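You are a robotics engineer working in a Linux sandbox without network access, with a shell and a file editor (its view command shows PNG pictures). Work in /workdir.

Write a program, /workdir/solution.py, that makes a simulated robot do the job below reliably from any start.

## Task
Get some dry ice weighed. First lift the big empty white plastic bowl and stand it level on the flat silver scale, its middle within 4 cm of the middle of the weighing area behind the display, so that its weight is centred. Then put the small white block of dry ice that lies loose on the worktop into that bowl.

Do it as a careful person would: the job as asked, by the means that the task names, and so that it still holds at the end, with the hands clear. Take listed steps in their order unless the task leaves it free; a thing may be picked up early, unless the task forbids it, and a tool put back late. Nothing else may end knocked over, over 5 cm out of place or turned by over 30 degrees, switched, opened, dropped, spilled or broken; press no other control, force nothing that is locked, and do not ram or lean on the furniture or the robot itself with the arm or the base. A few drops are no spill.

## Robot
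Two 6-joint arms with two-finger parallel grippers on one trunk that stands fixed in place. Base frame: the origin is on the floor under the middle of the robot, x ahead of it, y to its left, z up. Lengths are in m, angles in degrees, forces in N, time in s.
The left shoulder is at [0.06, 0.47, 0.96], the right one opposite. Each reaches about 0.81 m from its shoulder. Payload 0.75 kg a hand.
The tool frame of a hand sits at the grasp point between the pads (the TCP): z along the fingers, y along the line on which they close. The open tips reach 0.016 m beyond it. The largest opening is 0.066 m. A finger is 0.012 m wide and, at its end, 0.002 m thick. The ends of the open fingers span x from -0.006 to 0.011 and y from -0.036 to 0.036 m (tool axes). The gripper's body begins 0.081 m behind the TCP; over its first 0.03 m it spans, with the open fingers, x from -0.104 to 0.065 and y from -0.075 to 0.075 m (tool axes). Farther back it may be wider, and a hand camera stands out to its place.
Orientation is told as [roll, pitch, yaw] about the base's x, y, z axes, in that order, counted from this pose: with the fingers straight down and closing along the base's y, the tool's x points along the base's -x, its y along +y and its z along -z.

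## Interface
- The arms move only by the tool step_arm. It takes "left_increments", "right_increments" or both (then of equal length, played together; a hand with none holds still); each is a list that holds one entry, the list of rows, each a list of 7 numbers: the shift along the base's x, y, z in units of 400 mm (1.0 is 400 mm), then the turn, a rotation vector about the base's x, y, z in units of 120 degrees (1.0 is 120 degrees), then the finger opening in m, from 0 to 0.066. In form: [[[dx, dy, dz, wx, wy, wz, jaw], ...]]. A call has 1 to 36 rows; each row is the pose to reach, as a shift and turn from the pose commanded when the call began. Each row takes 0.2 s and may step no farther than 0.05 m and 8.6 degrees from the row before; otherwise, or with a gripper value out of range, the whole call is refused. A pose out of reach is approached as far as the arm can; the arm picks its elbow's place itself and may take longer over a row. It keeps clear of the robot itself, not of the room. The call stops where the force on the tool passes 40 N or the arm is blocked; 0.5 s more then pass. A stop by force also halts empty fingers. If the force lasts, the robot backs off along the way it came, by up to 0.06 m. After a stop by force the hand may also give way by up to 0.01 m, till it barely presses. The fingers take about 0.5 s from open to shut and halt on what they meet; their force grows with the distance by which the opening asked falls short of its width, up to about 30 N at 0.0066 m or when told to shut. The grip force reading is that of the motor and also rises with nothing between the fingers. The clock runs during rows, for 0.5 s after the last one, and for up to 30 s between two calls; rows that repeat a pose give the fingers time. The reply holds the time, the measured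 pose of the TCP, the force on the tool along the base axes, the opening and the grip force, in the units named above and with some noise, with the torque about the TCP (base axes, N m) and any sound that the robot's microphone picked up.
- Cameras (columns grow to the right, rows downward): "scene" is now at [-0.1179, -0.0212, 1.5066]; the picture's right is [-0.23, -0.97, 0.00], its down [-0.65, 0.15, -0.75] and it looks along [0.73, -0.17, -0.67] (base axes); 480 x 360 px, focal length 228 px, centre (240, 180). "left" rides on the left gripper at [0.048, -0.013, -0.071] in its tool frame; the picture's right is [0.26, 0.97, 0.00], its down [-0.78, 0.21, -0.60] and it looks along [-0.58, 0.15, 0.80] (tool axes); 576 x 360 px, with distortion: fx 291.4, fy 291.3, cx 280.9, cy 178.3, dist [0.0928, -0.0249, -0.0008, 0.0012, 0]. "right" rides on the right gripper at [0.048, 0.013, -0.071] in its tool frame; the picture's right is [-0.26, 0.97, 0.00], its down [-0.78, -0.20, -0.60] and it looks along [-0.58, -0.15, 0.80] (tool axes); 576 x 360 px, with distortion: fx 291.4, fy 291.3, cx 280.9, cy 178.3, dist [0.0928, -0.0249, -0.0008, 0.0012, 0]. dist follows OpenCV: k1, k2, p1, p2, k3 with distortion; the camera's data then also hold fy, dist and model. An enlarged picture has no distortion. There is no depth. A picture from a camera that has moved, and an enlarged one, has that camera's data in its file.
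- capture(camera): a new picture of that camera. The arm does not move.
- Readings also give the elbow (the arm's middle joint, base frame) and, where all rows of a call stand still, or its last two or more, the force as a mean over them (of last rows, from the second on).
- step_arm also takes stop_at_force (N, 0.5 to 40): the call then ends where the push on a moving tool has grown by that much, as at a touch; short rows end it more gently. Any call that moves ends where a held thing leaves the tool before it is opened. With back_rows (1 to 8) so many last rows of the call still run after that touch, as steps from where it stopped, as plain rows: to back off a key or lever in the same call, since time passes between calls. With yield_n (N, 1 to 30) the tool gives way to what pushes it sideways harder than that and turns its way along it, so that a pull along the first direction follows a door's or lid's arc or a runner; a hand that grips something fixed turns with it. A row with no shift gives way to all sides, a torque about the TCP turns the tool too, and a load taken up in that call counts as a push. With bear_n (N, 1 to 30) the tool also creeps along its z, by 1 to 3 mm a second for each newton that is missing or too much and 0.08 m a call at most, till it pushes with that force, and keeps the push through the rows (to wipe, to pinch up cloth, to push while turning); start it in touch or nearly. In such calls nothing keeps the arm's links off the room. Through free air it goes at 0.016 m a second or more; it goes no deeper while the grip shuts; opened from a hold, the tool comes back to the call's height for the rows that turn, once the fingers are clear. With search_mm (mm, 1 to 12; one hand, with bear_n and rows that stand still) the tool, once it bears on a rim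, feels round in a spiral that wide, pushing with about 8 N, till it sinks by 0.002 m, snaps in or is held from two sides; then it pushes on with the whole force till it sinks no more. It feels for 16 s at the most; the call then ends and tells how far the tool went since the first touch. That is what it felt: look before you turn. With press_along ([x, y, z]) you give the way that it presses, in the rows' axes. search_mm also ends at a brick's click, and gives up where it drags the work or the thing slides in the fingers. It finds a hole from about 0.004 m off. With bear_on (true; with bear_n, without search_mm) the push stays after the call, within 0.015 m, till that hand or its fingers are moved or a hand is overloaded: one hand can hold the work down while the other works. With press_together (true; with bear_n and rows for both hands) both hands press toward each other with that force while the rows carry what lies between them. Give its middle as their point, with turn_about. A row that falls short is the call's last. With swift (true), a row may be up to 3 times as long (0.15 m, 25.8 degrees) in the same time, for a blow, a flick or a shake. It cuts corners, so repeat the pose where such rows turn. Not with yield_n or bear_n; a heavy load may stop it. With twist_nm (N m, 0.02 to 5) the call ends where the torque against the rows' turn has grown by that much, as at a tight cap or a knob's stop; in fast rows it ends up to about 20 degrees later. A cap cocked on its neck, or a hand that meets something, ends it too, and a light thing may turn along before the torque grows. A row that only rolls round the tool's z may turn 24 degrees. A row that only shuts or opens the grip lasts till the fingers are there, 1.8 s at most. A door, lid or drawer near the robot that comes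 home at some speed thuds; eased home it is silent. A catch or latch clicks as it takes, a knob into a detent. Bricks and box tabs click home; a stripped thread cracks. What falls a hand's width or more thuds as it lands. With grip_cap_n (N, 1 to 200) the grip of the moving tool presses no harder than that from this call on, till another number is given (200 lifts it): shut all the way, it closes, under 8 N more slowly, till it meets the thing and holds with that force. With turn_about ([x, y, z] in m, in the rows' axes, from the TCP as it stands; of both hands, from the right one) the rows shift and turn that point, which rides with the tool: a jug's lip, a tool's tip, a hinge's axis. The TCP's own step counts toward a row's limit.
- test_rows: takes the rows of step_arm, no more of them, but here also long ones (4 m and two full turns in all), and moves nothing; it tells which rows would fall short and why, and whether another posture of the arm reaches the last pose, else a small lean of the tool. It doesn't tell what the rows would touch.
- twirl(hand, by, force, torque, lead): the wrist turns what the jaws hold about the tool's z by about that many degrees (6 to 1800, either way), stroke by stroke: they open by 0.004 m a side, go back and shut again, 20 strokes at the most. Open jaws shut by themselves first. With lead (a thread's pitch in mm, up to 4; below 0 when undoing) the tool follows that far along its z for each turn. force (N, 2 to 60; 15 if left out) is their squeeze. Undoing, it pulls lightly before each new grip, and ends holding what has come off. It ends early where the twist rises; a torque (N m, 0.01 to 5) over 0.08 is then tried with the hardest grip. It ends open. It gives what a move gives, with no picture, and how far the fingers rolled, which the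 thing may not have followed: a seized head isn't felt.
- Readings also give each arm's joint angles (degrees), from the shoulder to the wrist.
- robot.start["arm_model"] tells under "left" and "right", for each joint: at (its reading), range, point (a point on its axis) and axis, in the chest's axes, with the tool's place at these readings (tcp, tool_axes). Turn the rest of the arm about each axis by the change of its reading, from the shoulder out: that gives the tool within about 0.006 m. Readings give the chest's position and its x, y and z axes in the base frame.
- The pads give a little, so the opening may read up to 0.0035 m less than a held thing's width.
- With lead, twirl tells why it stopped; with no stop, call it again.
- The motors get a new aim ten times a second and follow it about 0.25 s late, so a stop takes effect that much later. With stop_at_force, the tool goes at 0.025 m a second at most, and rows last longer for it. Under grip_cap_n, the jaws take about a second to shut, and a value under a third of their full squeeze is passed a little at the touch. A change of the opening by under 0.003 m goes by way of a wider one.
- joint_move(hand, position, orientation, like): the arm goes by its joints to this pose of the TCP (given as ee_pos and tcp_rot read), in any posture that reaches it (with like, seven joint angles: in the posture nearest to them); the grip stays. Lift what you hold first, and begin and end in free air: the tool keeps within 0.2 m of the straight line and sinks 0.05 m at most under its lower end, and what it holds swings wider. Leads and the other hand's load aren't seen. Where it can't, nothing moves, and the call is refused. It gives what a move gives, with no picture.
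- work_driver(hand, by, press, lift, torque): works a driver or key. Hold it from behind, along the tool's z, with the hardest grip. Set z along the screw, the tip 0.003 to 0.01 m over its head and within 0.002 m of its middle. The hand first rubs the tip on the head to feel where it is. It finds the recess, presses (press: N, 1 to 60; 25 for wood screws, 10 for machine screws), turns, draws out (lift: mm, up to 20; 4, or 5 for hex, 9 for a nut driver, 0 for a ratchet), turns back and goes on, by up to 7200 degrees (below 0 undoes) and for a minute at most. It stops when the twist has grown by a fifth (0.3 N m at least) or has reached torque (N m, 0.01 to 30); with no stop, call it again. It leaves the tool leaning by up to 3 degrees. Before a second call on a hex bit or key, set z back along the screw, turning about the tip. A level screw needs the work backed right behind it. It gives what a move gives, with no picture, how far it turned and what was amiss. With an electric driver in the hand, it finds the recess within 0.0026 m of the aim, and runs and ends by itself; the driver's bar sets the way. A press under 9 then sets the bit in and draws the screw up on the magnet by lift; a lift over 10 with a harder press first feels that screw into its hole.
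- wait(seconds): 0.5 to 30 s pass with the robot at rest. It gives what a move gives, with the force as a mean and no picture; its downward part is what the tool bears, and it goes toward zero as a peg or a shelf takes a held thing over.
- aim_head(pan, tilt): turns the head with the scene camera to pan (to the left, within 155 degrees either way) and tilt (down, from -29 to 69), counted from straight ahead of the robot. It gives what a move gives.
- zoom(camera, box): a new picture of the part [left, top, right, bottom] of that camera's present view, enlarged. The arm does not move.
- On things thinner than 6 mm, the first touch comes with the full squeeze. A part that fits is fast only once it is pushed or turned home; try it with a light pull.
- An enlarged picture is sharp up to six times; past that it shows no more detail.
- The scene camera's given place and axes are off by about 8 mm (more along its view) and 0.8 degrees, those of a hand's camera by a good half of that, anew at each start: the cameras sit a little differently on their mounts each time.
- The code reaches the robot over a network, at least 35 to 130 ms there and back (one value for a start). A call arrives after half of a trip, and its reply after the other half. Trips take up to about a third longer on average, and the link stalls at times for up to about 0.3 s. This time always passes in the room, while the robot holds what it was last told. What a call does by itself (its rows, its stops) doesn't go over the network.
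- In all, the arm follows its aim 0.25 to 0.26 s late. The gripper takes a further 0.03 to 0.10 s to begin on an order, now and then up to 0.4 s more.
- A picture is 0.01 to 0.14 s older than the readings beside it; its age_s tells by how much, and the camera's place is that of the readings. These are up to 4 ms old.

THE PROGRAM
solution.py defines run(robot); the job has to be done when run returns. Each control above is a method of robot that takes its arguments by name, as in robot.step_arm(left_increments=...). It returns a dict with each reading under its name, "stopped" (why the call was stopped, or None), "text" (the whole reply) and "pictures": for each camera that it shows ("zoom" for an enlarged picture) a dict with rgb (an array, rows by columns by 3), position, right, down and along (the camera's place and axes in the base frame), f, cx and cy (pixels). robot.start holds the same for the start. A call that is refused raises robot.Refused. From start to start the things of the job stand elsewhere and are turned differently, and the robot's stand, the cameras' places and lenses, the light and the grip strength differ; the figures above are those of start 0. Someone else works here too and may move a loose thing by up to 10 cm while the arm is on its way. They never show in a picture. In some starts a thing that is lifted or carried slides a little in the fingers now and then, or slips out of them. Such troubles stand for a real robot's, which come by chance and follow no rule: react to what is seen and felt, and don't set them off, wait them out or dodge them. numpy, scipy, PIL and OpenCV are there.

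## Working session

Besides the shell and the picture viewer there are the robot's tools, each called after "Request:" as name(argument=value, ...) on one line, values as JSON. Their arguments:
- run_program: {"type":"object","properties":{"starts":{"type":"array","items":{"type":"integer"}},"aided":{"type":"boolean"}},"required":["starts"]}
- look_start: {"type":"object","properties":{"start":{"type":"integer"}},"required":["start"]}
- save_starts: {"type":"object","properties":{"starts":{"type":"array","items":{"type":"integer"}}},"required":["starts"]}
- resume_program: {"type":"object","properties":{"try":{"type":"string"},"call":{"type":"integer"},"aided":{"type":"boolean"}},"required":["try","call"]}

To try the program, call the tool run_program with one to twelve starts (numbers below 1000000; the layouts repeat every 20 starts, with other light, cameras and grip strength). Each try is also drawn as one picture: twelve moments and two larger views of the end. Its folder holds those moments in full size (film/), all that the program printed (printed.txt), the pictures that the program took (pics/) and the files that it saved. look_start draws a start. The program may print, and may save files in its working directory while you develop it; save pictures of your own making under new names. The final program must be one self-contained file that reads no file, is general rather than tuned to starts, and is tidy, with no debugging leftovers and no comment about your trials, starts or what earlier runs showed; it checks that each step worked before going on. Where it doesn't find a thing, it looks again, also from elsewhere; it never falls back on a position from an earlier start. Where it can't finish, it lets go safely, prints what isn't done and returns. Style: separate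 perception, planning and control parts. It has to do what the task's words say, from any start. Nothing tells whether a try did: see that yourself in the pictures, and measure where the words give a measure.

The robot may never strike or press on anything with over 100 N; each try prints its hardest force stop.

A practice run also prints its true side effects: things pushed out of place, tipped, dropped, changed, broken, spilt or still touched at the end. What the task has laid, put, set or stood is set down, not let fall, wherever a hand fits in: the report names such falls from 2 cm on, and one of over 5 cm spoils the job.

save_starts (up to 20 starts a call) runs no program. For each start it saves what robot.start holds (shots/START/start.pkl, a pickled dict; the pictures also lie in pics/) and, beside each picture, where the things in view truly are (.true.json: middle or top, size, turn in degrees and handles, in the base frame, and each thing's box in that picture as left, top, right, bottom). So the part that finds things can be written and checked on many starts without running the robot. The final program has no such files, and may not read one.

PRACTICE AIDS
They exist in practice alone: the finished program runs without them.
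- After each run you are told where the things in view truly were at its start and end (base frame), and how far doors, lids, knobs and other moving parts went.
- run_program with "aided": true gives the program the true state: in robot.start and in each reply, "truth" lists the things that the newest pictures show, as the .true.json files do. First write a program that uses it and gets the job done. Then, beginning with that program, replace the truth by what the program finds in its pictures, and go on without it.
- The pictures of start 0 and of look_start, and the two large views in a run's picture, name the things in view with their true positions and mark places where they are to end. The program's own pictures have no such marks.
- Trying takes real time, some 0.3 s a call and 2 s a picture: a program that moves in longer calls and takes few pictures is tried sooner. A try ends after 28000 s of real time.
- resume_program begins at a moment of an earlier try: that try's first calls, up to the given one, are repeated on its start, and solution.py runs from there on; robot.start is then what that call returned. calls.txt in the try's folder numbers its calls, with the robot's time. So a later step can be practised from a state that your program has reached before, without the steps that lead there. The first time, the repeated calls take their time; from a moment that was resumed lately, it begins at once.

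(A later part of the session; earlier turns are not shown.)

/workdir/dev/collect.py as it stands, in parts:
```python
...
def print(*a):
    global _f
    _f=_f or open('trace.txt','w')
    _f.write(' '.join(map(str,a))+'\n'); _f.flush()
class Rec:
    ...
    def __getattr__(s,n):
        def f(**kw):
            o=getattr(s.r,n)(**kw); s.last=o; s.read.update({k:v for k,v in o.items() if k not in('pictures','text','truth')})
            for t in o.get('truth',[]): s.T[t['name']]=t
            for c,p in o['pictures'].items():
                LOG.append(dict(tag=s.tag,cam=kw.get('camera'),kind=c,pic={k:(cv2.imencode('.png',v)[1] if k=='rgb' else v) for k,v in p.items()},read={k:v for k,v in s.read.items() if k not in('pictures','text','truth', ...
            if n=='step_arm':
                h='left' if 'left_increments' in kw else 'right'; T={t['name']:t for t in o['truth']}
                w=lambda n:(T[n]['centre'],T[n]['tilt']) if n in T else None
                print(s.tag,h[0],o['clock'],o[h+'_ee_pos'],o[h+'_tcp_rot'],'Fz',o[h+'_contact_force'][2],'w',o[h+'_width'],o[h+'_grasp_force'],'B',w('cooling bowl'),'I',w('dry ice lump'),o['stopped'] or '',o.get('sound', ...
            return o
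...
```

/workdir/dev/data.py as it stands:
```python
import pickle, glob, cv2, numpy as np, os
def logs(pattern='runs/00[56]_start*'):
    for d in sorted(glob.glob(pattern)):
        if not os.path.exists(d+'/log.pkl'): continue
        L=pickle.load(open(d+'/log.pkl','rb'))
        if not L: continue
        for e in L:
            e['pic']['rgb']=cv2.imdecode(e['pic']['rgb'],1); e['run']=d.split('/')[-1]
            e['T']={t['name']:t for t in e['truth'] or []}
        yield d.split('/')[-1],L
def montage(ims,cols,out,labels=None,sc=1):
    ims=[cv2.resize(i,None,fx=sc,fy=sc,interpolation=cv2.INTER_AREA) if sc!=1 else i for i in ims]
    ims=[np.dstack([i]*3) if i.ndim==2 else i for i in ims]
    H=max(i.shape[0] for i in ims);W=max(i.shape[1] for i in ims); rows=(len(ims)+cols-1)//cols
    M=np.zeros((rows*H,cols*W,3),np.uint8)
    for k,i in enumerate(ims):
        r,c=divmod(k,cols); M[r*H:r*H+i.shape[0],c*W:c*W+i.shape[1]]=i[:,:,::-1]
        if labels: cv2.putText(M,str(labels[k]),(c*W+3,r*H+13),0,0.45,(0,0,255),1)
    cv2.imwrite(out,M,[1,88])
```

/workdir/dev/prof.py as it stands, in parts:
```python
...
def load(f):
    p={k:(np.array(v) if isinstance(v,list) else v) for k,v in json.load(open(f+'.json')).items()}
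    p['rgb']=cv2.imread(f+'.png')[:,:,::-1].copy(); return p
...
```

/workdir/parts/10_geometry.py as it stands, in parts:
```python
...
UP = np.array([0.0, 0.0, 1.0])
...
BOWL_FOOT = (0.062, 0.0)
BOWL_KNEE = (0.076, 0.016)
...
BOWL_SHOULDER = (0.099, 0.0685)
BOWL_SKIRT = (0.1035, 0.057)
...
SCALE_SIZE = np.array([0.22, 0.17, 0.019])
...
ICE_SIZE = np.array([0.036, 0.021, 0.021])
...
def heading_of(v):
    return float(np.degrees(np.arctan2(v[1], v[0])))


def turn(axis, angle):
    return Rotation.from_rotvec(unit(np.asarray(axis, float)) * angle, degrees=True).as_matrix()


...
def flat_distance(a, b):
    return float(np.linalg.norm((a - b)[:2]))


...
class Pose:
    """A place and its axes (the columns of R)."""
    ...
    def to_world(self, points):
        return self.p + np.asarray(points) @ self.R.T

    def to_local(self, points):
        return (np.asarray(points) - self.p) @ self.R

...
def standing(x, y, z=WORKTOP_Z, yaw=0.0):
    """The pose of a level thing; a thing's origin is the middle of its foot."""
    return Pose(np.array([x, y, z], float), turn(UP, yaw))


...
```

View /workdir/view/a.jpg

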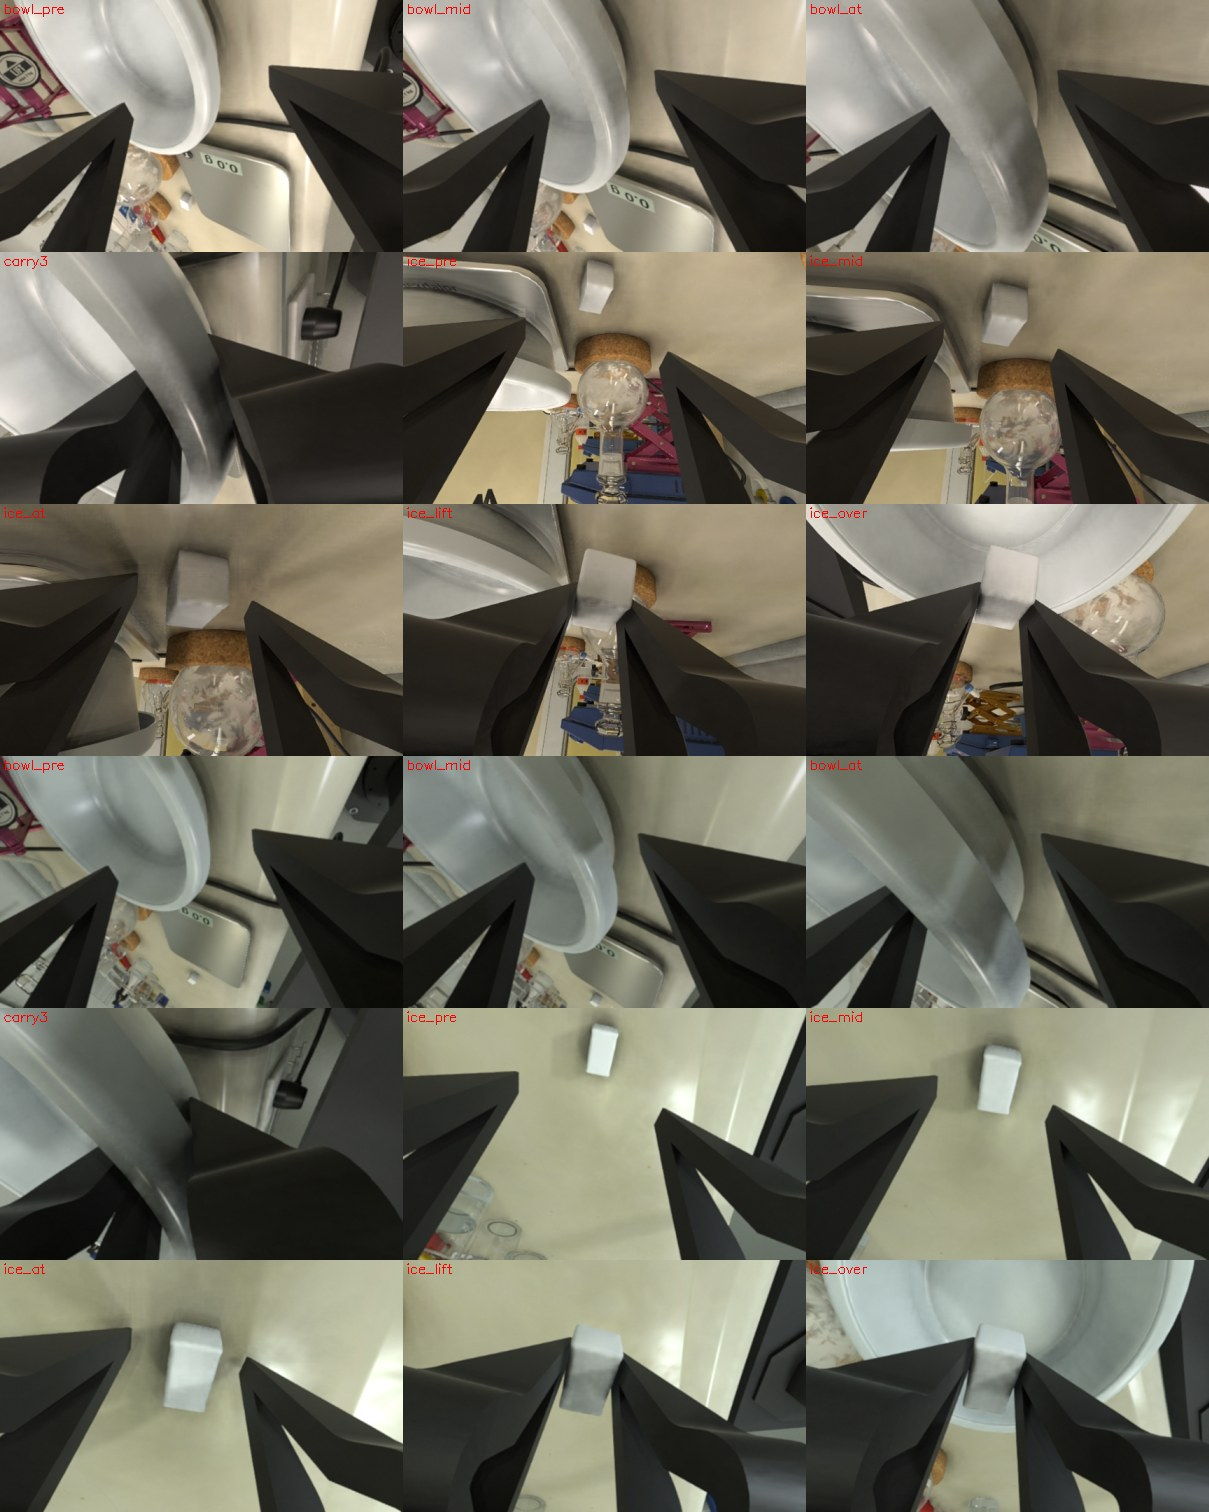

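```bash
cd /workdir; cat > parts/20_perception.py <<'EOF'


# =============================================================================
# Perception
# =============================================================================

WORK_AREA = ((0.16, 0.76), (-0.56, 0.60))       # the x and y that the hands can serve


class View:
    """One picture, freed of distortion, with its camera and maps of its tone."""

    def __init__(self, picture):
        self.camera = Pose(np.array(picture["position"], float),
                           np.column_stack([picture["right"], picture["down"], picture["along"]]))
        self.focal = np.array([picture["f"], picture.get("fy", picture["f"])])
        self.centre = np.array([picture["cx"], picture["cy"]]) - 0.5
        rgb = cv2.GaussianBlur(picture["rgb"].astype(np.float32), (0, 0), 0.7)
        if picture.get("dist") is not None:
            lens = np.array([[self.focal[0], 0, self.centre[0]], [0, self.focal[1], self.centre[1]], [0, 0, 1]])
            rgb = cv2.undistort(rgb, lens, np.array(picture["dist"]))
        logs = np.log(rgb + 8)
        self.light = logs @ np.float32([0.3, 0.5, 0.2])
        self.warmth = logs @ np.float32([0.6, 0.4, -1.0])
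        self.green = logs @ np.float32([-0.6, 1.0, -0.4])
        # The robot is nearly black: what is that dark tells nothing about the things.
        self.dark = self.light < np.percentile(self.light, 85) - 1.0
        self.blind = ndimage.binary_dilation(self.dark)

    def depth(self, points):
        return (np.asarray(points) - self.camera.p) @ self.camera.z

    def project(self, points):
        local = self.camera.to_local(points)
        return self.centre + self.focal * local[..., :2] / np.maximum(local[..., 2:], 0.005)

    def sample(self, image, pixels, outside=np.nan):
        """The image's values at these pixels, which come as rows by columns by two."""
        return cv2.remap(image.astype(np.float32), np.clip(pixels, -9, 9999).astype(np.float32), None,
                         cv2.INTER_LINEAR, borderValue=outside)

    def covered_by(self, points, margin=3):
        """The mask of the pixels within the convex outline of these points."""
        mask = np.zeros(self.light.shape, np.uint8)
        pixels = np.clip(self.project(points), -9999, 9999).round().astype(np.int32)
        cv2.fillConvexPoly(mask, cv2.convexHull(pixels), 1)
        return cv2.dilate(mask, np.ones((2 * margin + 1,) * 2, np.uint8)) > 0

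    def tone(self, shape, hidden=None):
        """A map that is higher on this kind of thing than round it; nan where nothing is seen."""
        blind = self.blind if hidden is None else self.blind | hidden
        return np.where(blind, np.nan, shape.lightness * self.light - shape.coolness * self.warmth)


def circle(radius, height, count=48):
    angles = np.linspace(0, 2 * np.pi, count, endpoint=False)
    return np.column_stack([radius * np.cos(angles), radius * np.sin(angles), np.full(count, height)])


def rounded_rectangle(size, radius, height, count=48):
    ring = circle(radius, height, count) @ turn(UP, 180 / count).T
    return ring + np.sign(ring) * [size[0] / 2 - radius, size[1] / 2 - radius, 0]


def evenly_spaced(ring, count):
    """Points along a closed line, and the piece of it on which each one lies."""
    closed = np.vstack([ring, ring[:1]])
    lengths = np.append(0, np.cumsum(np.linalg.norm(np.diff(closed, axis=0), axis=1)))
    at = (np.arange(count) + 0.5) / count * lengths[-1]
    return np.column_stack([np.interp(at, lengths, column) for column in closed.T]), np.searchsorted(lengths, at) - 1


@dataclass
class Shape:
    """What a thing looks like, in its own frame."""
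    vertices: np.ndarray    # their convex hull is its outline
    inner: np.ndarray       # pairs of points just inside and outside of it
    outer: np.ndarray
    lightness: float        # how much it stands out by being lighter, and by being cooler
    coolness: float
    reach: float            # how far off a first guess may be


BOWL = Shape(np.vstack([circle(*ring) for ring in (BOWL_FOOT, BOWL_KNEE, BOWL_SHOULDER, BOWL_SKIRT)]),
             circle(0.093, 0.068, 40), circle(0.114, 0.062, 40), 2.0, 6.0, 0.014)
SCALE = Shape(np.vstack([rounded_rectangle(SCALE_SIZE, 0.018, height) for height in (0.006, SCALE_SIZE[2])]),
              evenly_spaced(rounded_rectangle(SCALE_SIZE - 0.026, 0.010, SCALE_SIZE[2]), 40)[0],
              evenly_spaced(rounded_rectangle(SCALE_SIZE + 0.030, 0.030, 0.010), 40)[0], -1.5, 8.0, 0.014)
ICE = Shape(np.vstack([rounded_rectangle(ICE_SIZE - inset, 0.002, height, 8) for inset, height in
                       ((0, 0.001), (0, ICE_SIZE[2] - 0.002), (0.003, ICE_SIZE[2]))]),
            circle(0.005, 0.017, 16), circle(0.032, 0.010, 16), 2.0, 6.0, 0.008)

# How freely a fit may shift a thing along, and turn it about, x, y and z.
SLIDING = (0.05, 0.05, 0, 0, 0, 0)
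SLIDING_AND_TURNING = (0.05, 0.05, 0, 0, 0, 40)
TILTING = (0.05, 0.05, 0.006, 12, 12, 0)


def grid(area, cell):
    """Points of the floor plan over an area, as rows by columns by three."""
    x, y = np.meshgrid(*(np.arange(low, high + cell / 2, cell) for low, high in area), indexing="ij")
    return np.stack([x, y, np.zeros_like(x)], axis=-1)


def area_round(point, radius):
    return [(c - radius, c + radius) for c in point[:2]]


def scan(view, shape, area, z, cell, yaws=(0,), count=3, hidden=None):
    """The level poses in an area at which the shape stands out most all round."""
    tone, places = view.tone(shape, hidden), grid(area, cell) + z * UP
    scores = []
    for yaw in yaws:
        inner, outer = (view.sample(tone, view.project(places.reshape(-1, 1, 3) + probes @ turn(UP, yaw).T))
                        for probes in (shape.inner, shape.outer))
        contrast = np.tanh(inner - outer)
        seen = np.isfinite(contrast).mean(axis=1)
        scores.append((np.nan_to_num(contrast).mean(axis=1) / np.sqrt(seen + 0.1)).reshape(places.shape[:2]))
    score, which = np.max(scores, axis=0), np.argmax(scores, axis=0)
    peaks = np.argwhere((score == ndimage.maximum_filter(score, int(0.04 / cell) | 1)) & (score > 0.1))
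    peaks = sorted(map(tuple, peaks), key=lambda peak: -score[peak])[:count]
    return [standing(*places[peak], yaws[which[peak]]) for peak in peaks]


@dataclass
class Sighting:
    pose: Pose
    seen: float         # the share of the outline that is in view
    support: float      # the share of that on which the picture has an edge

    @property
    def worth(self):
        return self.support * np.sqrt(self.seen)


def outline(view, shape, pose, count=120):
    """Points of the thing on its outline, with the outward directions in the picture."""
    vertices = pose.to_world(shape.vertices)
    pixels = view.project(vertices)
    ring = cv2.convexHull(pixels.astype(np.float32), returnPoints=False)[:, 0]
    points, piece = evenly_spaced(vertices[ring], count)
    tangents = (np.roll(pixels[ring], -1, axis=0) - pixels[ring])[piece]
    return points, tangents[:, ::-1] * [1, -1] / np.linalg.norm(tangents, axis=1, keepdims=True)


def find_edges(view, tone, points, normals, reach):
    """Along each normal, the offset (m) and the height of the likeliest step down in tone."""
    scale = view.focal[0] / np.maximum(view.depth(points), 0.02)[:, None]
    offsets = np.linspace(-reach, reach, 25)
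    half_step = np.maximum(max(reach / 5, 0.0008) * scale, 1.3)
    inner, outer = (view.sample(tone, view.project(points)[:, None]
                                + (offsets * scale + side * half_step)[..., None] * normals[:, None])
                    for side in (-1, 1))
    steps = np.nan_to_num(inner - outer, nan=-1.0)
    best = np.argmax(np.sqrt(np.clip(steps, 0, 3)) * (1 - 0.3 * (offsets / reach) ** 2), axis=1)
    heights = steps[np.arange(len(best)), best]
    return offsets[best], np.where(np.isfinite(inner - outer)[:, 12], heights, np.nan), scale[:, 0]


def fit(view, shape, guess, freedom, hidden=None, pivot=None):
    """Move the shape from a first guess until its outline lies on the picture's edges."""
    tone = view.tone(shape, hidden)
    pivot = guess.p if pivot is None else pivot
    spread = np.array(freedom) * np.repeat([1, np.pi / 180], 3)
    pose, moved = guess, np.zeros(6)
    for reach in shape.reach * np.array([1, 1, 0.7, 0.5, 0.35, 0.3, 0.3]):
        points, normals = outline(view, shape, pose)
        offsets, heights, scale = find_edges(view, tone, points, normals, reach)
        outward = (normals @ view.camera.R[:, :2].T
                   - np.outer(((view.project(points) - view.centre) / view.focal * normals).sum(1), view.camera.z))
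        slopes = np.hstack([outward, np.cross(points - pivot, outward)]) * spread
        trust, step = np.clip(np.nan_to_num(heights), 0, 1), np.zeros(6)
        for softness in (1.0, 0.5, 0.3, 0.2):
            weights = trust / (1 + ((offsets - slopes @ step) / (softness * reach)) ** 2) / 0.003 ** 2
            step = np.linalg.solve(slopes.T * weights @ slopes + np.eye(6), slopes.T * weights @ offsets - moved)
        moved += step
        shift, spin = np.split(step * spread, 2)
        R = Rotation.from_rotvec(spin).as_matrix()
        pose, pivot = Pose(pivot + shift + R @ (pose.p - pivot), R @ pose.R), pivot + shift
    offsets, heights, scale = find_edges(view, tone, *outline(view, shape, pose), 0.5 * shape.reach)
    seen = np.isfinite(heights)
    on_edge = np.abs(offsets) < np.maximum(0.2 * shape.reach, 1.2 / scale)
    support = (on_edge * np.clip(np.nan_to_num(heights) / 0.4, 0, 1)).sum() / max(seen.sum(), 1)
    return Sighting(pose, float(seen.mean()), float(support))


def best_of(sightings):
    return max(sightings, key=lambda sighting: sighting.worth, default=None)
EOF
cat > dev/p.py <<'EOF'
import sys; sys.path.insert(0,'dev')
from data import *
import glob, json, time
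exec(open('parts/10_geometry.py').read()); exec(open('parts/20_perception.py').read())
np.set_printoptions(precision=1,suppress=True,linewidth=200)
def truth(T):
    o={}
    if 'cooling bowl' in T: c=T['cooling bowl']['centre']; o['bowl']=standing(c[0],c[1],c[2]-.035)
    if 'dry ice lump' in T: c=T['dry ice lump']['centre']; o['ice']=standing(c[0],c[1],c[2]-.011,T['dry ice lump']['yaw'])
    if 'digital scale pan' in T: c=T['digital scale pan']['top']; o['scale']=standing(c[0],c[1]-.018,yaw=90)
    return o
def draw(pic,view,items):
    rgb=pic['rgb'].copy()
    if pic.get('dist') is not None:
        K=np.array([[view.focal[0],0,view.centre[0]],[0,view.focal[1],view.centre[1]],[0,0,1]]); rgb=cv2.undistort(rgb,K,np.array(pic['dist']))
    for shape,pose,col in items:
        P,n=outline(view,shape,pose,80)
        for u in view.project(P):
            if abs(u).max()<2000: cv2.circle(rgb,(int(u[0]*8+.5),int(u[1]*8+.5)),8,col,-1,cv2.LINE_AA,3)
    return rgb
def shots():
    for k in range(20):
        s=pickle.load(open(f'shots/{k}/start.pkl','rb'))
        t=json.load(open(glob.glob(f'shots/{k}/pics/*scene.true.json')[0]))
        t=t if isinstance(t,list) else t.get('things',t)
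        yield k,s,{x['name']:x for x in t}
EOF
cat > dev/t1.py <<'EOF'
exec(open('dev/p.py').read())
def test(name,pic,T):
    v=View(pic); t=truth(T); t0=time.time()
    out=name+' '
    for n,shape,z,cell,yaws,fr,cnt in (('bowl',BOWL,.9,.008,(0,),SLIDING,3),('scale',SCALE,.9,.01,range(0,180,15),SLIDING_AND_TURNING,3),('ice',ICE,.9,.005,(0,),SLIDING_AND_TURNING,6)):
        c=scan(v,shape,WORK_AREA,z,cell,yaws,cnt)
        S=[fit(v,shape,g,fr) for g in c]
        if n not in t: out+=f'| {n} n/a'; continue
        d=[flat_distance(s.pose.p,t[n].p) for s in S]; k=int(np.argmin(d))
        out+=f"| {n} r{k} {(S[k].pose.p-t[n].p)[:2]*1000} {S[k].seen:.2f} {S[k].support:.2f} oth {max([s.worth for j,s in enumerate(S) if j!=k],default=0):.2f}"
    print(out,f'{time.time()-t0:.1f}')
for run,L in logs():
    test(run[4:],L[0]['pic'],L[0]['T'])
for k,s,T in shots(): test(f'shot{k}',s['pictures']['scene'],T)
EOF
python dev/t1.py
```

```text
start0 | bowl r0 [ 0.  -4.9] 0.87 1.00 oth 0.36| scale r0 [ 7.2 -5.9] 0.95 0.98 oth 0.57| ice r5 [ 9.7 -4.8] 1.00 0.97 oth 0.97 0.5
start11 | bowl r0 [-10.4  -3.2] 0.88 1.00 oth 0.41| scale r0 [-5.  -5.3] 1.00 0.88 oth 0.64| ice r4 [-0.7 -1.8] 1.00 1.00 oth 1.00 0.5
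start6 | bowl r0 [-14.4  -1.5] 0.88 1.00 oth 0.41| scale r0 [-9.3 -1. ] 1.00 0.99 oth 0.53| ice r4 [-3.1  2.1] 1.00 1.00 oth 0.99 0.5
start1 | bowl r0 [-14.1   1.2] 0.80 1.00 oth 0.47| scale r0 [-10.9   2.1] 1.00 0.95 oth 0.62| ice r1 [-13.5   3.3] 1.00 0.86 oth 0.98 0.4
start10 | bowl r0 [-14.5   5.1] 0.85 1.00 oth 0.53| scale r0 [-13.9   0.8] 1.00 0.84 oth 0.62| ice r5 [-14.1  -2. ] 1.00 1.00 oth 0.92 0.4
start12 | bowl r0 [-2.4 12.3] 0.82 1.00 oth 0.42| scale r0 [ 0.2 10.8] 1.00 0.98 oth 0.53| ice r4 [-5.2 11.1] 1.00 0.84 oth 0.93 0.5
start16 | bowl r0 [-6.6  6. ] 0.82 1.00 oth 0.41| scale r0 [-4.2  2.6] 1.00 0.90 oth 0.62| ice r4 [-9.2  1.7] 1.00 0.71 oth 1.00 0.4
start2 | bowl r0 [  2.1 -13.5] 0.94 0.68 oth 0.44| scale r0 [11.3 -6.1] 1.00 0.99 oth 0.59| ice r4 [10.7  5. ] 1.00 0.98 oth 0.97 0.5
start3 | bowl r0 [-3.9 17.9] 0.77 1.00 oth 0.46| scale r0 [-1.8 15.3] 1.00 0.98 oth 0.57| ice r5 [ 4.7 21. ] 1.00 0.99 oth 0.99 0.5
start5 | bowl r0 [-7.2 11.7] 0.79 1.00 oth 0.51| scale r0 [-2.1  8.2] 1.00 0.93 oth 0.62| ice r5 [1.6 7.6] 1.00 0.99 oth 1.00 0.5
start8 | bowl r0 [-10.5   9. ] 0.83 1.00 oth 0.56| scale r0 [-5.4  5.4] 1.00 0.93 oth 0.62| ice r1 [-18.2   3.9] 1.00 0.96 oth 0.98 0.5
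shot0 | bowl r0 [-0.4 -6.4] 0.66 1.00 oth 0.39| scale r0 [ 6.9 -7. ] 0.93 0.98 oth 0.55| ice r5 [10.2 -5.3] 1.00 0.97 oth 0.98 0.5
shot1 | bowl r0 [-12.3   4.4] 0.75 1.00 oth 0.46| scale r0 [-5.5  4. ] 1.00 1.00 oth 0.63| ice r5 [-11.3   8. ] 0.60 0.85 oth 0.97 0.5
shot2 | bowl r0 [  3.8 -12.9] 0.92 0.61 oth 0.43| scale r0 [15.2 -5.6] 1.00 0.98 oth 0.64| ice r4 [15.3  4.6] 1.00 1.00 oth 1.00 0.5
shot3 | bowl r0 [-5.5 17.7] 0.81 1.00 oth 0.42| scale r0 [-0.9 14.2] 1.00 0.99 oth 0.64| ice r4 [ 4.5 20.1] 1.00 0.98 oth 0.98 0.5
shot4 | bowl r0 [  9.  -16.5] 0.95 0.66 oth 0.50| scale r0 [ 21.1 -12.4] 1.00 0.97 oth 0.60| ice r4 [24.5 -6.2] 1.00 1.00 oth 1.00 0.5
shot5 | bowl r0 [-7.  11.3] 0.68 1.00 oth 0.52| scale r0 [-1.   5.6] 0.85 0.98 oth 0.65| ice r3 [135.4 -57.4] 1.00 0.80 oth 0.97 0.5
shot6 | bowl r0 [-13.  -1.] 0.82 1.00 oth 0.47| scale r0 [-4.9 -1.1] 1.00 0.97 oth 0.63| ice r3 [-1.2  1.9] 1.00 0.97 oth 1.00 0.5
shot7 | bowl r0 [-4.6  3. ] 0.82 0.84 oth 0.41| scale r0 [-2.6  3.2] 1.00 0.96 oth 0.55| ice r3 [-9.  11.9] 1.00 0.98 oth 0.94 0.5
shot8 | bowl r0 [-14.9  11. ] 0.75 1.00 oth 0.59| scale r0 [-10.5   6.2] 1.00 0.87 oth 0.61| ice r4 [-22.9   6.7] 1.00 0.84 oth 0.98 0.5
shot9 | bowl r0 [10.  13.5] 0.86 0.83 oth 0.40| scale r0 [12.6 12.6] 0.96 0.98 oth 0.50| ice r4 [13.1 17.9] 1.00 1.00 oth 0.99 0.5
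shot10 | bowl r0 [-13.2   5.5] 0.72 1.00 oth 0.51| scale r0 [-8.4  0.7] 0.97 0.98 oth 0.57| ice r5 [-12.8   0.6] 1.00 1.00 oth 1.00 0.5
shot11 | bowl r0 [-10.4  -2.6] 0.73 1.00 oth 0.44| scale r0 [-5.9 -5.4] 0.95 0.94 oth 0.59| ice r3 [-104.  -546.7] 0.56 0.71 oth 0.92 0.5
shot12 | bowl r0 [-1. 12.] 0.79 1.00 oth 0.42| scale r0 [ 1.5 10.7] 1.00 0.96 oth 0.57| ice r3 [-2.9 12.3] 1.00 0.87 oth 0.88 0.5
shot13 | bowl r0 [-10.5  10.2] 0.75 1.00 oth 0.36| scale r0 [-6.2  6.5] 0.90 0.91 oth 0.48| ice r3 [-5.2  6.8] 1.00 0.95 oth 1.00 0.5
shot14 | bowl r0 [-10.1   6.3] 0.78 1.00 oth 0.47| scale r0 [-4.2  5.6] 0.92 0.98 oth 0.61| ice r2 [-3.8  7.6] 1.00 0.96 oth 0.89 0.5
shot15 | bowl r0 [-14.  -14.7] 0.86 0.90 oth 0.46| scale r0 [ -9.  -15.5] 0.97 0.97 oth 0.57| ice r3 [ -9.5 -12.6] 1.00 1.00 oth 0.89 0.5
shot16 | bowl r0 [-4.   5.6] 0.80 1.00 oth 0.39| scale r0 [-0.5  2.8] 0.93 0.98 oth 0.63| ice r3 [-7.4  1.3] 1.00 0.71 oth 0.98 0.5
shot17 | bowl r0 [9.9 6.2] 0.86 0.99 oth 0.56| scale r0 [15.2  9.8] 1.00 1.00 oth 0.67| ice r4 [ 6.5 19.8] 1.00 0.79 oth 1.00 0.5
shot18 | bowl r0 [-6.2 10.6] 0.62 0.99 oth 0.45| scale r0 [-0.2 10. ] 0.94 0.89 oth 0.51| ice r4 [225.5 -75.8] 1.00 0.83 oth 0.98 0.5
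shot19 | bowl r0 [-20.2  19.5] 0.82 1.00 oth 0.50| scale r0 [-13.7  14.8] 1.00 0.93 oth 0.69| ice r3 [-8.8 13.1] 1.00 1.00 oth 1.00 0.5
```

```bash
cd /workdir; cat > dev/t2.py <<'EOF'
exec(open('dev/p.py').read())
ims=[];lab=[]
for run,L in logs():
    E={e['tag']:e for e in L}; t=truth(L[0]['T']); v0=View(L[0]['pic']); out=run[4:]+' '
    for n,tag,shape,z,cell,yaws,fr in (('bowl','zbowl',BOWL,.9,.008,(0,),SLIDING),('scale','zscale',SCALE,.9,.01,range(0,180,15),SLIDING_AND_TURNING),('ice','zice',ICE,.9,.003,(0,),SLIDING_AND_TURNING)):
        pic=E[tag]['pic']; v=View(pic)
        g=scan(v,shape,area_round(t[n].p,0.05),z,cell,yaws,1)[0]
        s=best_of([fit(v,shape,standing(*g.p,y),fr) for y in (range(0,180,30) if n=='ice' else [heading_of(g.R[:,0])])])
        out+=f"| {n} {(s.pose.p-t[n].p)[:2]*1000} {(heading_of(s.pose.R[:,0])-heading_of(t[n].R[:,0])+90)%180-90:.0f} {s.seen:.2f} {s.support:.2f}"
        if n=='bowl':
            s2=fit(v,shape,s.pose,(0.05,0.05,0.05,12,12,0)); out+=f" free {(s2.pose.p-t[n].p)*1000} {s2.pose.z[:2]*57.3} {s2.support:.2f}"
        if run[4:] in('start2','start10','start0'): ims.append(draw(pic,v,[(shape,s.pose,(255,0,0))])); lab.append(run)
    print(out)
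    if run[4:] in('start2','start10','start0'):
        c=scan(v0,ICE,WORK_AREA,.9,.005,(0,),6); print([x.p[:2].round(2).tolist() for x in c])
montage(ims,3,'view/a.jpg',lab)
EOF
python dev/t2.py
```

```text
start0 | bowl [-0.1 -4.5] 0 1.00 0.58 free [-11.8  -0.4  12.4] [-0.8  1.6] 0.86| scale [ 4.1 -5.5] -0 0.93 0.85| ice [ 9.  -4.8] -2 1.00 0.97
[[0.43, -0.56], [0.69, 0.21], [0.47, -0.53], [0.52, -0.43], [0.45, -0.42], [0.38, 0.22]]
start11 | bowl [-11.   -2.7] 0 0.89 0.67 free [-22.9  -1.1  14.1] [-0.3  2.1] 0.92| scale [-9.  -5.6] 0 0.93 0.78| ice [-5.9 -4.8] 3 1.00 1.00
start6 | bowl [-14.4  -1.1] 0 0.99 0.56 free [-30.4   5.3  15. ] [0.5 1. ] 0.88| scale [-11.8  -1.2] 0 0.93 0.66| ice [-5.7  1.1] 0 1.00 1.00
start1 | bowl [-12.7   1.2] 0 0.85 0.78 free [-19.6   4.4   6.1] [-0.4  0.1] 0.78| scale [-15.3   2.3] -0 0.93 0.72| ice [-9.9  1.2] -3 1.00 0.95
start10 | bowl [-14.   5.] 0 0.86 0.75 free [-21.5   7.3   4.6] [0.2 1.4] 0.86| scale [-17.1   2.7] 0 0.93 0.42| ice [-16.   -1.1] 2 1.00 0.88
[[0.49, -0.41], [0.21, 0.37], [0.47, -0.55], [0.71, 0.21], [0.51, -0.51], [0.57, 0.1]]
start12 | bowl [-1.2 12.4] 0 0.96 0.71 free [-4.7 14.6  6.2] [-0.8 -0.1] 0.80| scale [-2.1 10.8] 1 0.94 0.92| ice [-0.5 10.6] 1 1.00 0.84
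start16 | bowl [-7.   5.7] 0 0.94 0.74 free [-7.3  6.   1. ] [-1.2  1.6] 0.91| scale [-6.9  3.9] 0 0.94 0.44| ice [-2.9 -0.6] -2 1.00 0.79
start2 | bowl [  0.2 -11.8] 0 0.88 0.42 free [-15.4  -5.5  29.3] [-1.7  0.8] 0.84| scale [ 8.3 -8.5] -0 0.93 0.59| ice [10.1  1.9] -0 1.00 1.00
[[0.39, -0.54], [0.48, -0.4], [0.43, -0.5], [0.4, -0.39], [0.4, 0.29], [0.65, 0.27]]
start3 | bowl [-2.8 16.8] 0 0.89 0.92 free [-3.8 18.2  3. ] [-1.4 -0.4] 0.88| scale [-4.2 15.3] 0 0.94 0.68| ice [ 0.4 17. ] 2 1.00 1.00
start5 | bowl [-6.3 11.6] 0 0.86 0.72 free [-13.9  14.1   5.3] [-0.7  1.4] 0.85| scale [-7.2  9.6] 0 0.93 0.46| ice [-3.9  4.5] 1 1.00 0.95
start8 | bowl [-13.    8.8] 0 0.78 0.79 free [-11.7   6.6  -3. ] [0.2 2.5] 0.90| scale [-6.8  6.5] 1 0.86 0.49| ice [-18.1  -0. ] -0 1.00 0.71
```

View /workdir/view/a.jpg

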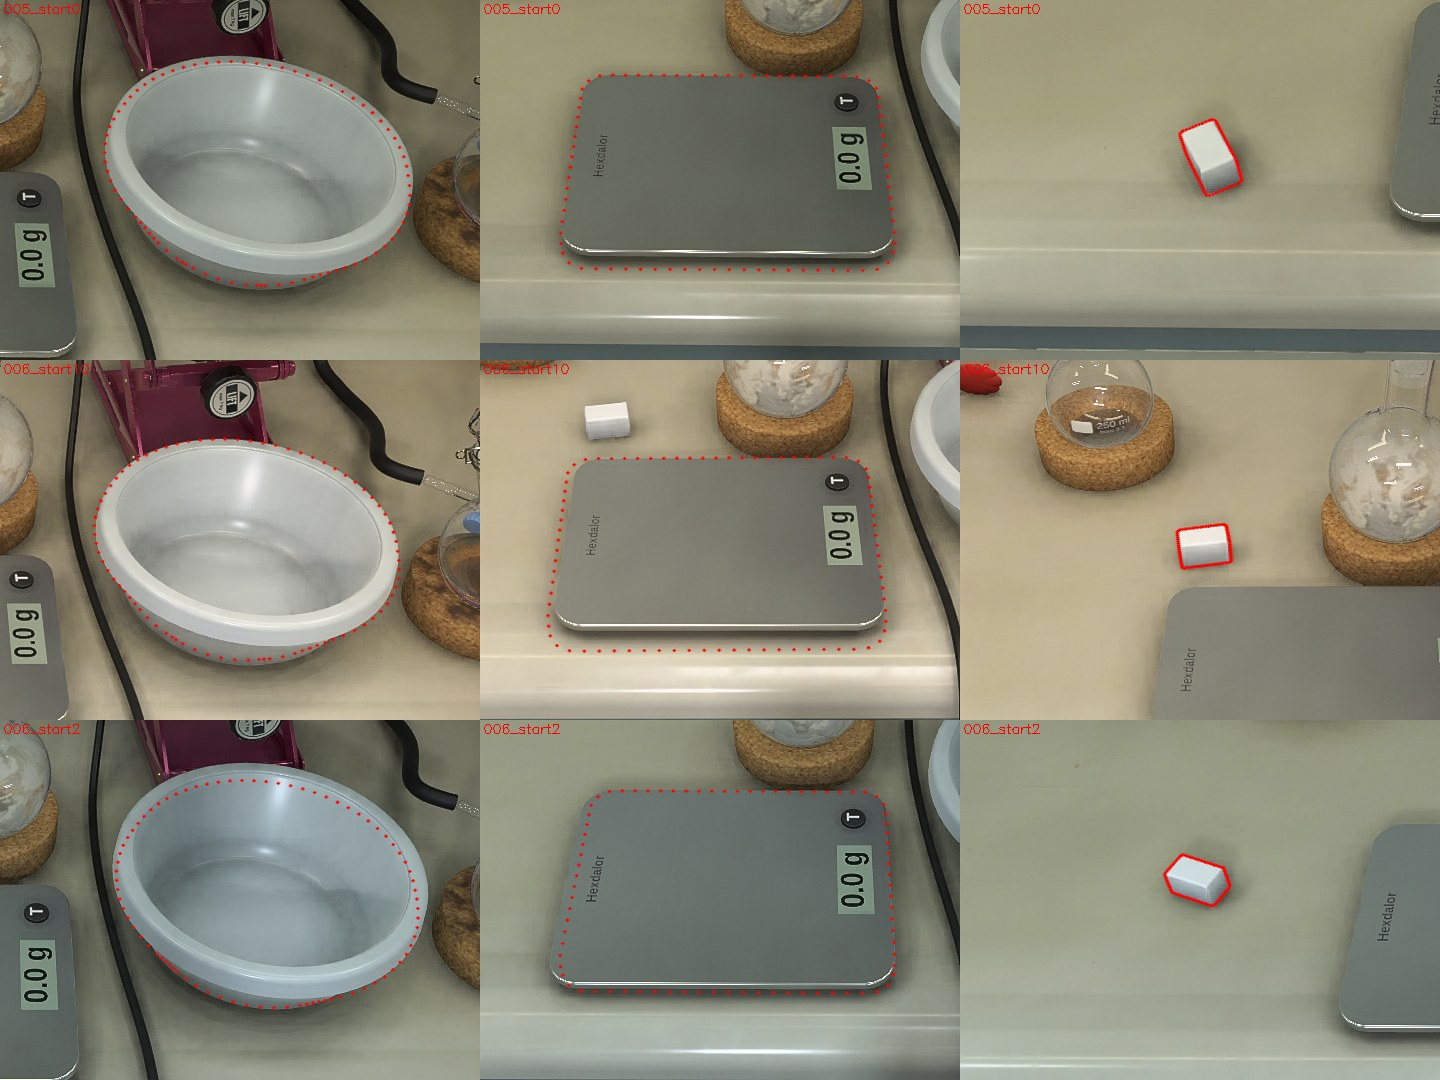

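```bash
cd /workdir; cat > dev/t3.py <<'EOF'
exec(open('dev/p.py').read())
S={}
for k,s,T in shots():
    for n in('cooling bowl','dry ice lump','digital scale pan'):
        if n in T: S.setdefault(n,set()).add(tuple(T[n]['size']))
print(S)
for run,L in logs():
    e=L[0]; pic=e['pic']; print(run,pic['position']*1000,pic['f'],pic['along']*100,pic['right']*100, [ (x['pic']['f'],x['pic']['cx'],x['pic']['cy']) for x in L[3:4]])
for k,s,T in shots():
    if k in(0,2,10): print(json.load(open(glob.glob(f'shots/{k}/pics/*scene.json')[0]))); print(T['cooling bowl'],T['digital scale pan'])
EOF
python dev/t3.py
```

```text
{'cooling bowl': {(0.207, 0.207, 0.07)}, 'dry ice lump': {(0.036, 0.021, 0.021)}, 'digital scale pan': {(0.146, 0.14)}}
005_start0 [-118.2    0.  1501.6] 228.1 [ 70.7   0.  -70.7] [   0.1 -100.     0. ] [(1140.4, -85.0, 195.0)]
005_start11 [-118.2   -0.  1501.8] 183.3 [ 70.8   0.  -70.6] [   0. -100.    0.] [(1081.6, 130.8, 147.5)]
005_start6 [-118.2    0.1 1501.8] 224.1 [ 70.8   0.  -70.6] [   0. -100.    0.] [(1181.9, -153.0, 243.3)]
006_start1 [-118.3    0.1 1501.7] 188.6 [ 70.7   0.1 -70.7] [   0.1 -100.     0. ] [(1131.5, -84.0, 198.0)]
006_start10 [-118.2   -0.1 1501.6] 209.7 [ 70.7  -0.1 -70.7] [  -0.1 -100.     0. ] [(1179.4, -80.6, 247.5)]
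006_start12 [-118.3   -0.1 1501.6] 234.4 [ 70.7  -0.1 -70.7] [  -0.2 -100.     0. ] [(1081.9, -152.3, 147.7)]
006_start16 [-118.3    0.1 1501.6] 191.0 [ 70.7   0.  -70.7] [   0.1 -100.     0. ] [(1078.5, -152.5, 148.9)]
006_start2 [-118.3    0.1 1501.8] 187.3 [ 70.8   0.1 -70.6] [   0.1 -100.     0. ] [(1083.0, -11.6, 145.3)]
006_start3 [-118.4    0.1 1501.5] 190.5 [ 70.6   0.1 -70.8] [   0.1 -100.     0. ] [(1075.7, -11.3, 148.9)]
006_start5 [-118.3   -0.1 1501.6] 183.4 [ 70.7  -0.1 -70.8] [  -0.1 -100.     0. ] [(1100.3, -60.0, 246.0)]
006_start8 [-118.3    0.1 1501.6] 192.2 [ 70.7   0.1 -70.7] [   0.1 -100.     0. ] [(1081.2, -150.9, 146.2)]
{'position': [-0.1179, -0.0212, 1.5066], 'right': [-0.2314, -0.9729, 0.0], 'down': [-0.6483, 0.1542, -0.7456], 'along': [0.7253, -0.1725, -0.6664], 'f': 228.1, 'cx': 240.0, 'cy': 180.0, 'age_s': 0.035}
{'name': 'cooling bowl', 'centre': [0.458, -0.231, 0.935], 'size': [0.207, 0.207, 0.07], 'yaw': -90.0, 'tilt': 0, 'foot_top_z': [0.9, 0.97], 'box': [234, 160, 290, 205]} {'name': 'digital scale pan', 'top': [0.401, 0.028, 0.919], 'size': [0.146, 0.14], 'yaw': 0.0}
{'position': [-0.1238, 0.0035, 1.4935], 'right': [0.0418, -0.9991, 0.0], 'down': [-0.7703, -0.0322, -0.6369], 'along': [0.6363, 0.0266, -0.7709], 'f': 187.3, 'cx': 240.0, 'cy': 180.0, 'age_s': 0.094}
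{'name': 'cooling bowl', 'centre': [0.408, -0.181, 0.935], 'size': [0.207, 0.207, 0.07], 'yaw': -90.0, 'tilt': 0, 'foot_top_z': [0.9, 0.97], 'box': [268, 142, 324, 185]} {'name': 'digital scale pan', 'top': [0.351, 0.078, 0.919], 'size': [0.146, 0.14], 'yaw': 0.0}
{'position': [-0.1125, -0.0138, 1.515], 'right': [-0.1451, -0.9894, 0.0], 'down': [-0.5912, 0.0867, -0.8018], 'along': [0.7933, -0.1164, -0.5976], 'f': 209.7, 'cx': 240.0, 'cy': 180.0, 'age_s': 0.038}
{'name': 'cooling bowl', 'centre': [0.508, -0.231, 0.935], 'size': [0.207, 0.207, 0.07], 'yaw': -90.0, 'tilt': 0, 'foot_top_z': [0.9, 0.97], 'box': [245, 181, 297, 220]} {'name': 'digital scale pan', 'top': [0.451, 0.028, 0.919], 'size': [0.146, 0.14], 'yaw': 0.0}
```

```bash
cd /workdir; python - <<'EOF'
import re
s=open('parts/20_perception.py').read()
s=s.replace('''    def tone(self, shape, hidden=None):
        """A map that is higher on this kind of thing than round it; nan where nothing is seen."""
        blind = self.blind if hidden is None else self.blind | hidden
        return np.where(blind, np.nan, shape.lightness * self.light - shape.coolness * self.warmth)
''','''    def contrast(self, shape, inner, outer, hidden):
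        """How much more like the thing the inner pixels are than the outer; nan where unseen."""
        tone = np.where(self.void | hidden, np.nan, shape.lightness * self.light - shape.coolness * self.warmth)
        unless_dark = np.where(self.dark, np.nan, tone)
        return self.sample(unless_dark, inner) - self.sample(tone if shape.lightness > 0 else unless_dark, outer)
''')
s=s.replace('''        self.dark = self.light < np.percentile(self.light, 85) - 1.0
        self.blind = ndimage.binary_dilation(self.dark)
''','''        self.dark = self.light < np.percentile(self.light, 85) - 1.0
''')
s=s.replace('''        if picture.get("dist") is not None:''','''        self.void = np.zeros(rgb.shape[:2], bool)
        if picture.get("dist") is not None:''')
s=s.replace('''            rgb = cv2.undistort(rgb, lens, np.array(picture["dist"]))
''','''            rgb, filled = (cv2.undistort(image, lens, np.array(picture["dist"]))
                           for image in (rgb, np.ones(rgb.shape[:2], np.float32)))
            self.void = filled < 0.99
''')
s=s.replace('''    tone, places = view.tone(shape, hidden), grid(area, cell) + z * UP
''','''    places = grid(area, cell) + z * UP
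''')
s=s.replace('''        inner, outer = (view.sample(tone, view.project(places.reshape(-1, 1, 3) + probes @ turn(UP, yaw).T))
                        for probes in (shape.inner, shape.outer))
        contrast = np.tanh(inner - outer)
''','''        inner, outer = (view.project(places.reshape(-1, 1, 3) + probes @ turn(UP, yaw).T)
                        for probes in (shape.inner, shape.outer))
        contrast = np.tanh(view.contrast(shape, inner, outer, hidden))
''')
s=s.replace('hidden=None','hidden=False')
s=s.replace('def find_edges(view, tone, points, normals, reach):','def find_edges(view, shape, points, normals, reach, hidden):')
s=s.replace('''    inner, outer = (view.sample(tone, view.project(points)[:, None]
                                + (offsets * scale + side * half_step)[..., None] * normals[:, None])
                    for side in (-1, 1))
    steps = np.nan_to_num(inner - outer, nan=-1.0)
    best = np.argmax(np.sqrt(np.clip(steps, 0, 3)) * (1 - 0.3 * (offsets / reach) ** 2), axis=1)
    heights = steps[np.arange(len(best)), best]
    return offsets[best], np.where(np.isfinite(inner - outer)[:, 12], heights, np.nan), scale[:, 0]
''','''    inner, outer = (view.project(points)[:, None] + (offsets * scale + side * half_step)[..., None] * normals[:, None]
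                    for side in (-1, 1))
    steps = view.contrast(shape, inner, outer, hidden)
    seen = np.isfinite(steps[:, :13]).mean(axis=1) > 0.9
    steps = np.clip(np.nan_to_num(steps), 0, None)
    best = np.argmax(np.sqrt(steps) * (1 - 0.3 * (offsets / reach) ** 2), axis=1)
    return offsets[best], np.where(seen, steps[np.arange(len(best)), best], np.nan), scale[:, 0]
''')
s=s.replace('''    tone = view.tone(shape, hidden)
''','')
s=s.replace('find_edges(view, tone, points, normals, reach)','find_edges(view, shape, points, normals, reach, hidden)')
s=s.replace('find_edges(view, tone, *outline(view, shape, pose), 0.5 * shape.reach)','find_edges(view, shape, *outline(view, shape, pose), 0.5 * shape.reach, hidden)')
open('parts/20_perception.py','w').write(s)
EOF
cat > dev/t2.py <<'EOF'
exec(open('dev/p.py').read())
ims=[];lab=[]
SCALE.lightness=float(sys.argv[1]); SCALE.coolness=float(sys.argv[2])
def drop(v,p,z,h): # slide along ray through point at height h
    m=p+h*UP; r=m-v.camera.p; k=(z+h-v.camera.p[2])/r[2]; return v.camera.p+k*r-h*UP,(k-1)*(r@v.camera.z)
for run,L in logs():
    E={e['tag']:e for e in L}; t=truth(L[0]['T']); v0=View(L[0]['pic']); out=run[4:]+' '
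    for n,tag,shape,z,cell,yaws,fr,h in (('bowl','zbowl',BOWL,.9,.008,(0,),(.05,.05,.05,0,0,0),.05),('scale','zscale',SCALE,.9,.01,range(0,180,15),(.05,.05,.05,0,0,40),.015),('ice','zice',ICE,.9,.003,(0,),(.05,.05,.05,0,0,40),.01)):
        pic=E[tag]['pic']; v=View(pic)
        g=scan(v,shape,area_round(t[n].p,0.05),z,cell,yaws,1)[0]
        s=best_of([fit(v,shape,standing(*g.p,y),fr) for y in (range(0,180,30) if n=='ice' else [heading_of(g.R[:,0])])])
        p,d=drop(v,s.pose.p,.9,h)
        out+=f"| {n} {(p-t[n].p)[:2]*1000} d{d*1000:.0f} {(heading_of(s.pose.R[:,0])-heading_of(t[n].R[:,0])+90)%180-90:.0f} {s.seen:.2f} {s.support:.2f}"
        if run[4:] in('start2','start10','start0'): ims.append(draw(pic,v,[(shape,s.pose,(255,0,0))])); lab.append(run)
    print(out)
montage(ims,3,'view/a.jpg',lab)
EOF
python dev/t2.py -1.5 8; python dev/t2.py -0.3 10
```

```text
start0 | bowl [ 2.3 -4.9] d26 0 1.00 0.89| scale [ 4.6 -5.6] d-6 -1 0.83 0.92| ice [ 9.3 -4.7] d-28 -1 1.00 0.98
start11 | bowl [-8.7 -2.9] d19 0 0.90 0.98| scale [-7.8 -4.8] d-11 -0 0.93 0.98| ice [-5.9 -4.7] d-30 0 1.00 1.00
start6 | bowl [-13.6  -1.5] d30 0 0.97 0.76| scale [-11.1  -1.4] d-2 0 0.78 0.81| ice [-5.5  1.1] d-22 -0 1.00 1.00
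start1 | bowl [-15.    2.2] d18 0 1.00 0.87| scale [-14.   2.] d-7 -0 0.95 0.84| ice [-9.9  1.4] d-32 -0 1.00 1.00
start10 | bowl [-15.9   5.7] d12 0 1.00 0.84| scale [-14.5   0.3] d-21 0 0.87 0.70| ice [-15.8  -0.9] d-46 -0 1.00 1.00
start12 | bowl [-0.1 13. ] d21 0 0.97 0.88| scale [-1.4 10.4] d-7 1 0.88 0.96| ice [-0.5 11.1] d-32 0 1.00 1.00
start16 | bowl [-5.7  6.6] d12 0 0.99 0.91| scale [-5.  2.] d-16 0 0.88 0.94| ice [-2.8  0.1] d-37 -1 1.00 1.00
start2 | bowl [ 11.3 -15.2] d53 0 1.00 0.79| scale [ 6.5 -5.7] d20 -0 0.94 0.95| ice [10.1  2. ] d-2 -0 1.00 1.00
start3 | bowl [-2.9 17.6] d13 0 1.00 0.82| scale [-2.9 15.3] d-9 0 0.85 0.95| ice [ 0.4 17.1] d-27 1 1.00 1.00
start5 | bowl [-7.3 12.3] d14 0 1.00 0.86| scale [-5.2  7.9] d-18 0 0.88 0.91| ice [-3.8  4.7] d-40 -1 1.00 1.00
start8 | bowl [-12.8   9. ] d1 0 0.97 0.84| scale [-14.5   2.7] d-27 1 0.85 0.74| ice [-17.7   1.4] d-56 1 1.00 1.00
start0 | bowl [ 2.3 -4.9] d26 0 1.00 0.89| scale [ 4.1 -5.6] d-4 -0 0.84 0.80| ice [ 9.3 -4.7] d-28 -1 1.00 0.98
start11 | bowl [-8.7 -2.9] d19 0 0.90 0.98| scale [-8.4 -4.8] d-9 -0 0.94 0.70| ice [-5.9 -4.7] d-30 0 1.00 1.00
start6 | bowl [-13.6  -1.5] d30 0 0.97 0.76| scale [-12.9  -1.1] d1 -0 0.81 0.74| ice [-5.5  1.1] d-22 -0 1.00 1.00
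start1 | bowl [-15.    2.2] d18 0 1.00 0.87| scale [-1.5  2. ] d-4 -0 0.90 0.78| ice [-9.9  1.4] d-32 -0 1.00 1.00
start10 | bowl [-15.9   5.7] d12 0 1.00 0.84| scale [0.3 0.6] d-17 0 0.88 0.77| ice [-15.8  -0.9] d-46 -0 1.00 1.00
start12 | bowl [-0.1 13. ] d21 0 0.97 0.88| scale [-1.8 10.5] d-5 1 0.88 0.75| ice [-0.5 11.1] d-32 0 1.00 1.00
start16 | bowl [-5.7  6.6] d12 0 0.99 0.91| scale [-5.5  2.1] d-14 0 0.88 0.73| ice [-2.8  0.1] d-37 -1 1.00 1.00
start2 | bowl [ 11.3 -15.2] d53 0 1.00 0.79| scale [ 6.3 -5.6] d21 -0 0.94 0.72| ice [10.1  2. ] d-2 -0 1.00 1.00
start3 | bowl [-2.9 17.6] d13 0 1.00 0.82| scale [-3.8 15.3] d-6 0 0.85 0.77| ice [ 0.4 17.1] d-27 1 1.00 1.00
start5 | bowl [-7.3 12.3] d14 0 1.00 0.86| scale [-6.1  8. ] d-16 -0 0.88 0.73| ice [-3.8  4.7] d-40 -1 1.00 1.00
start8 | bowl [-12.8   9. ] d1 0 0.97 0.84| scale [-7.2  2.6] d-34 3 0.80 0.56| ice [-17.7   1.4] d-56 1 1.00 1.00
```

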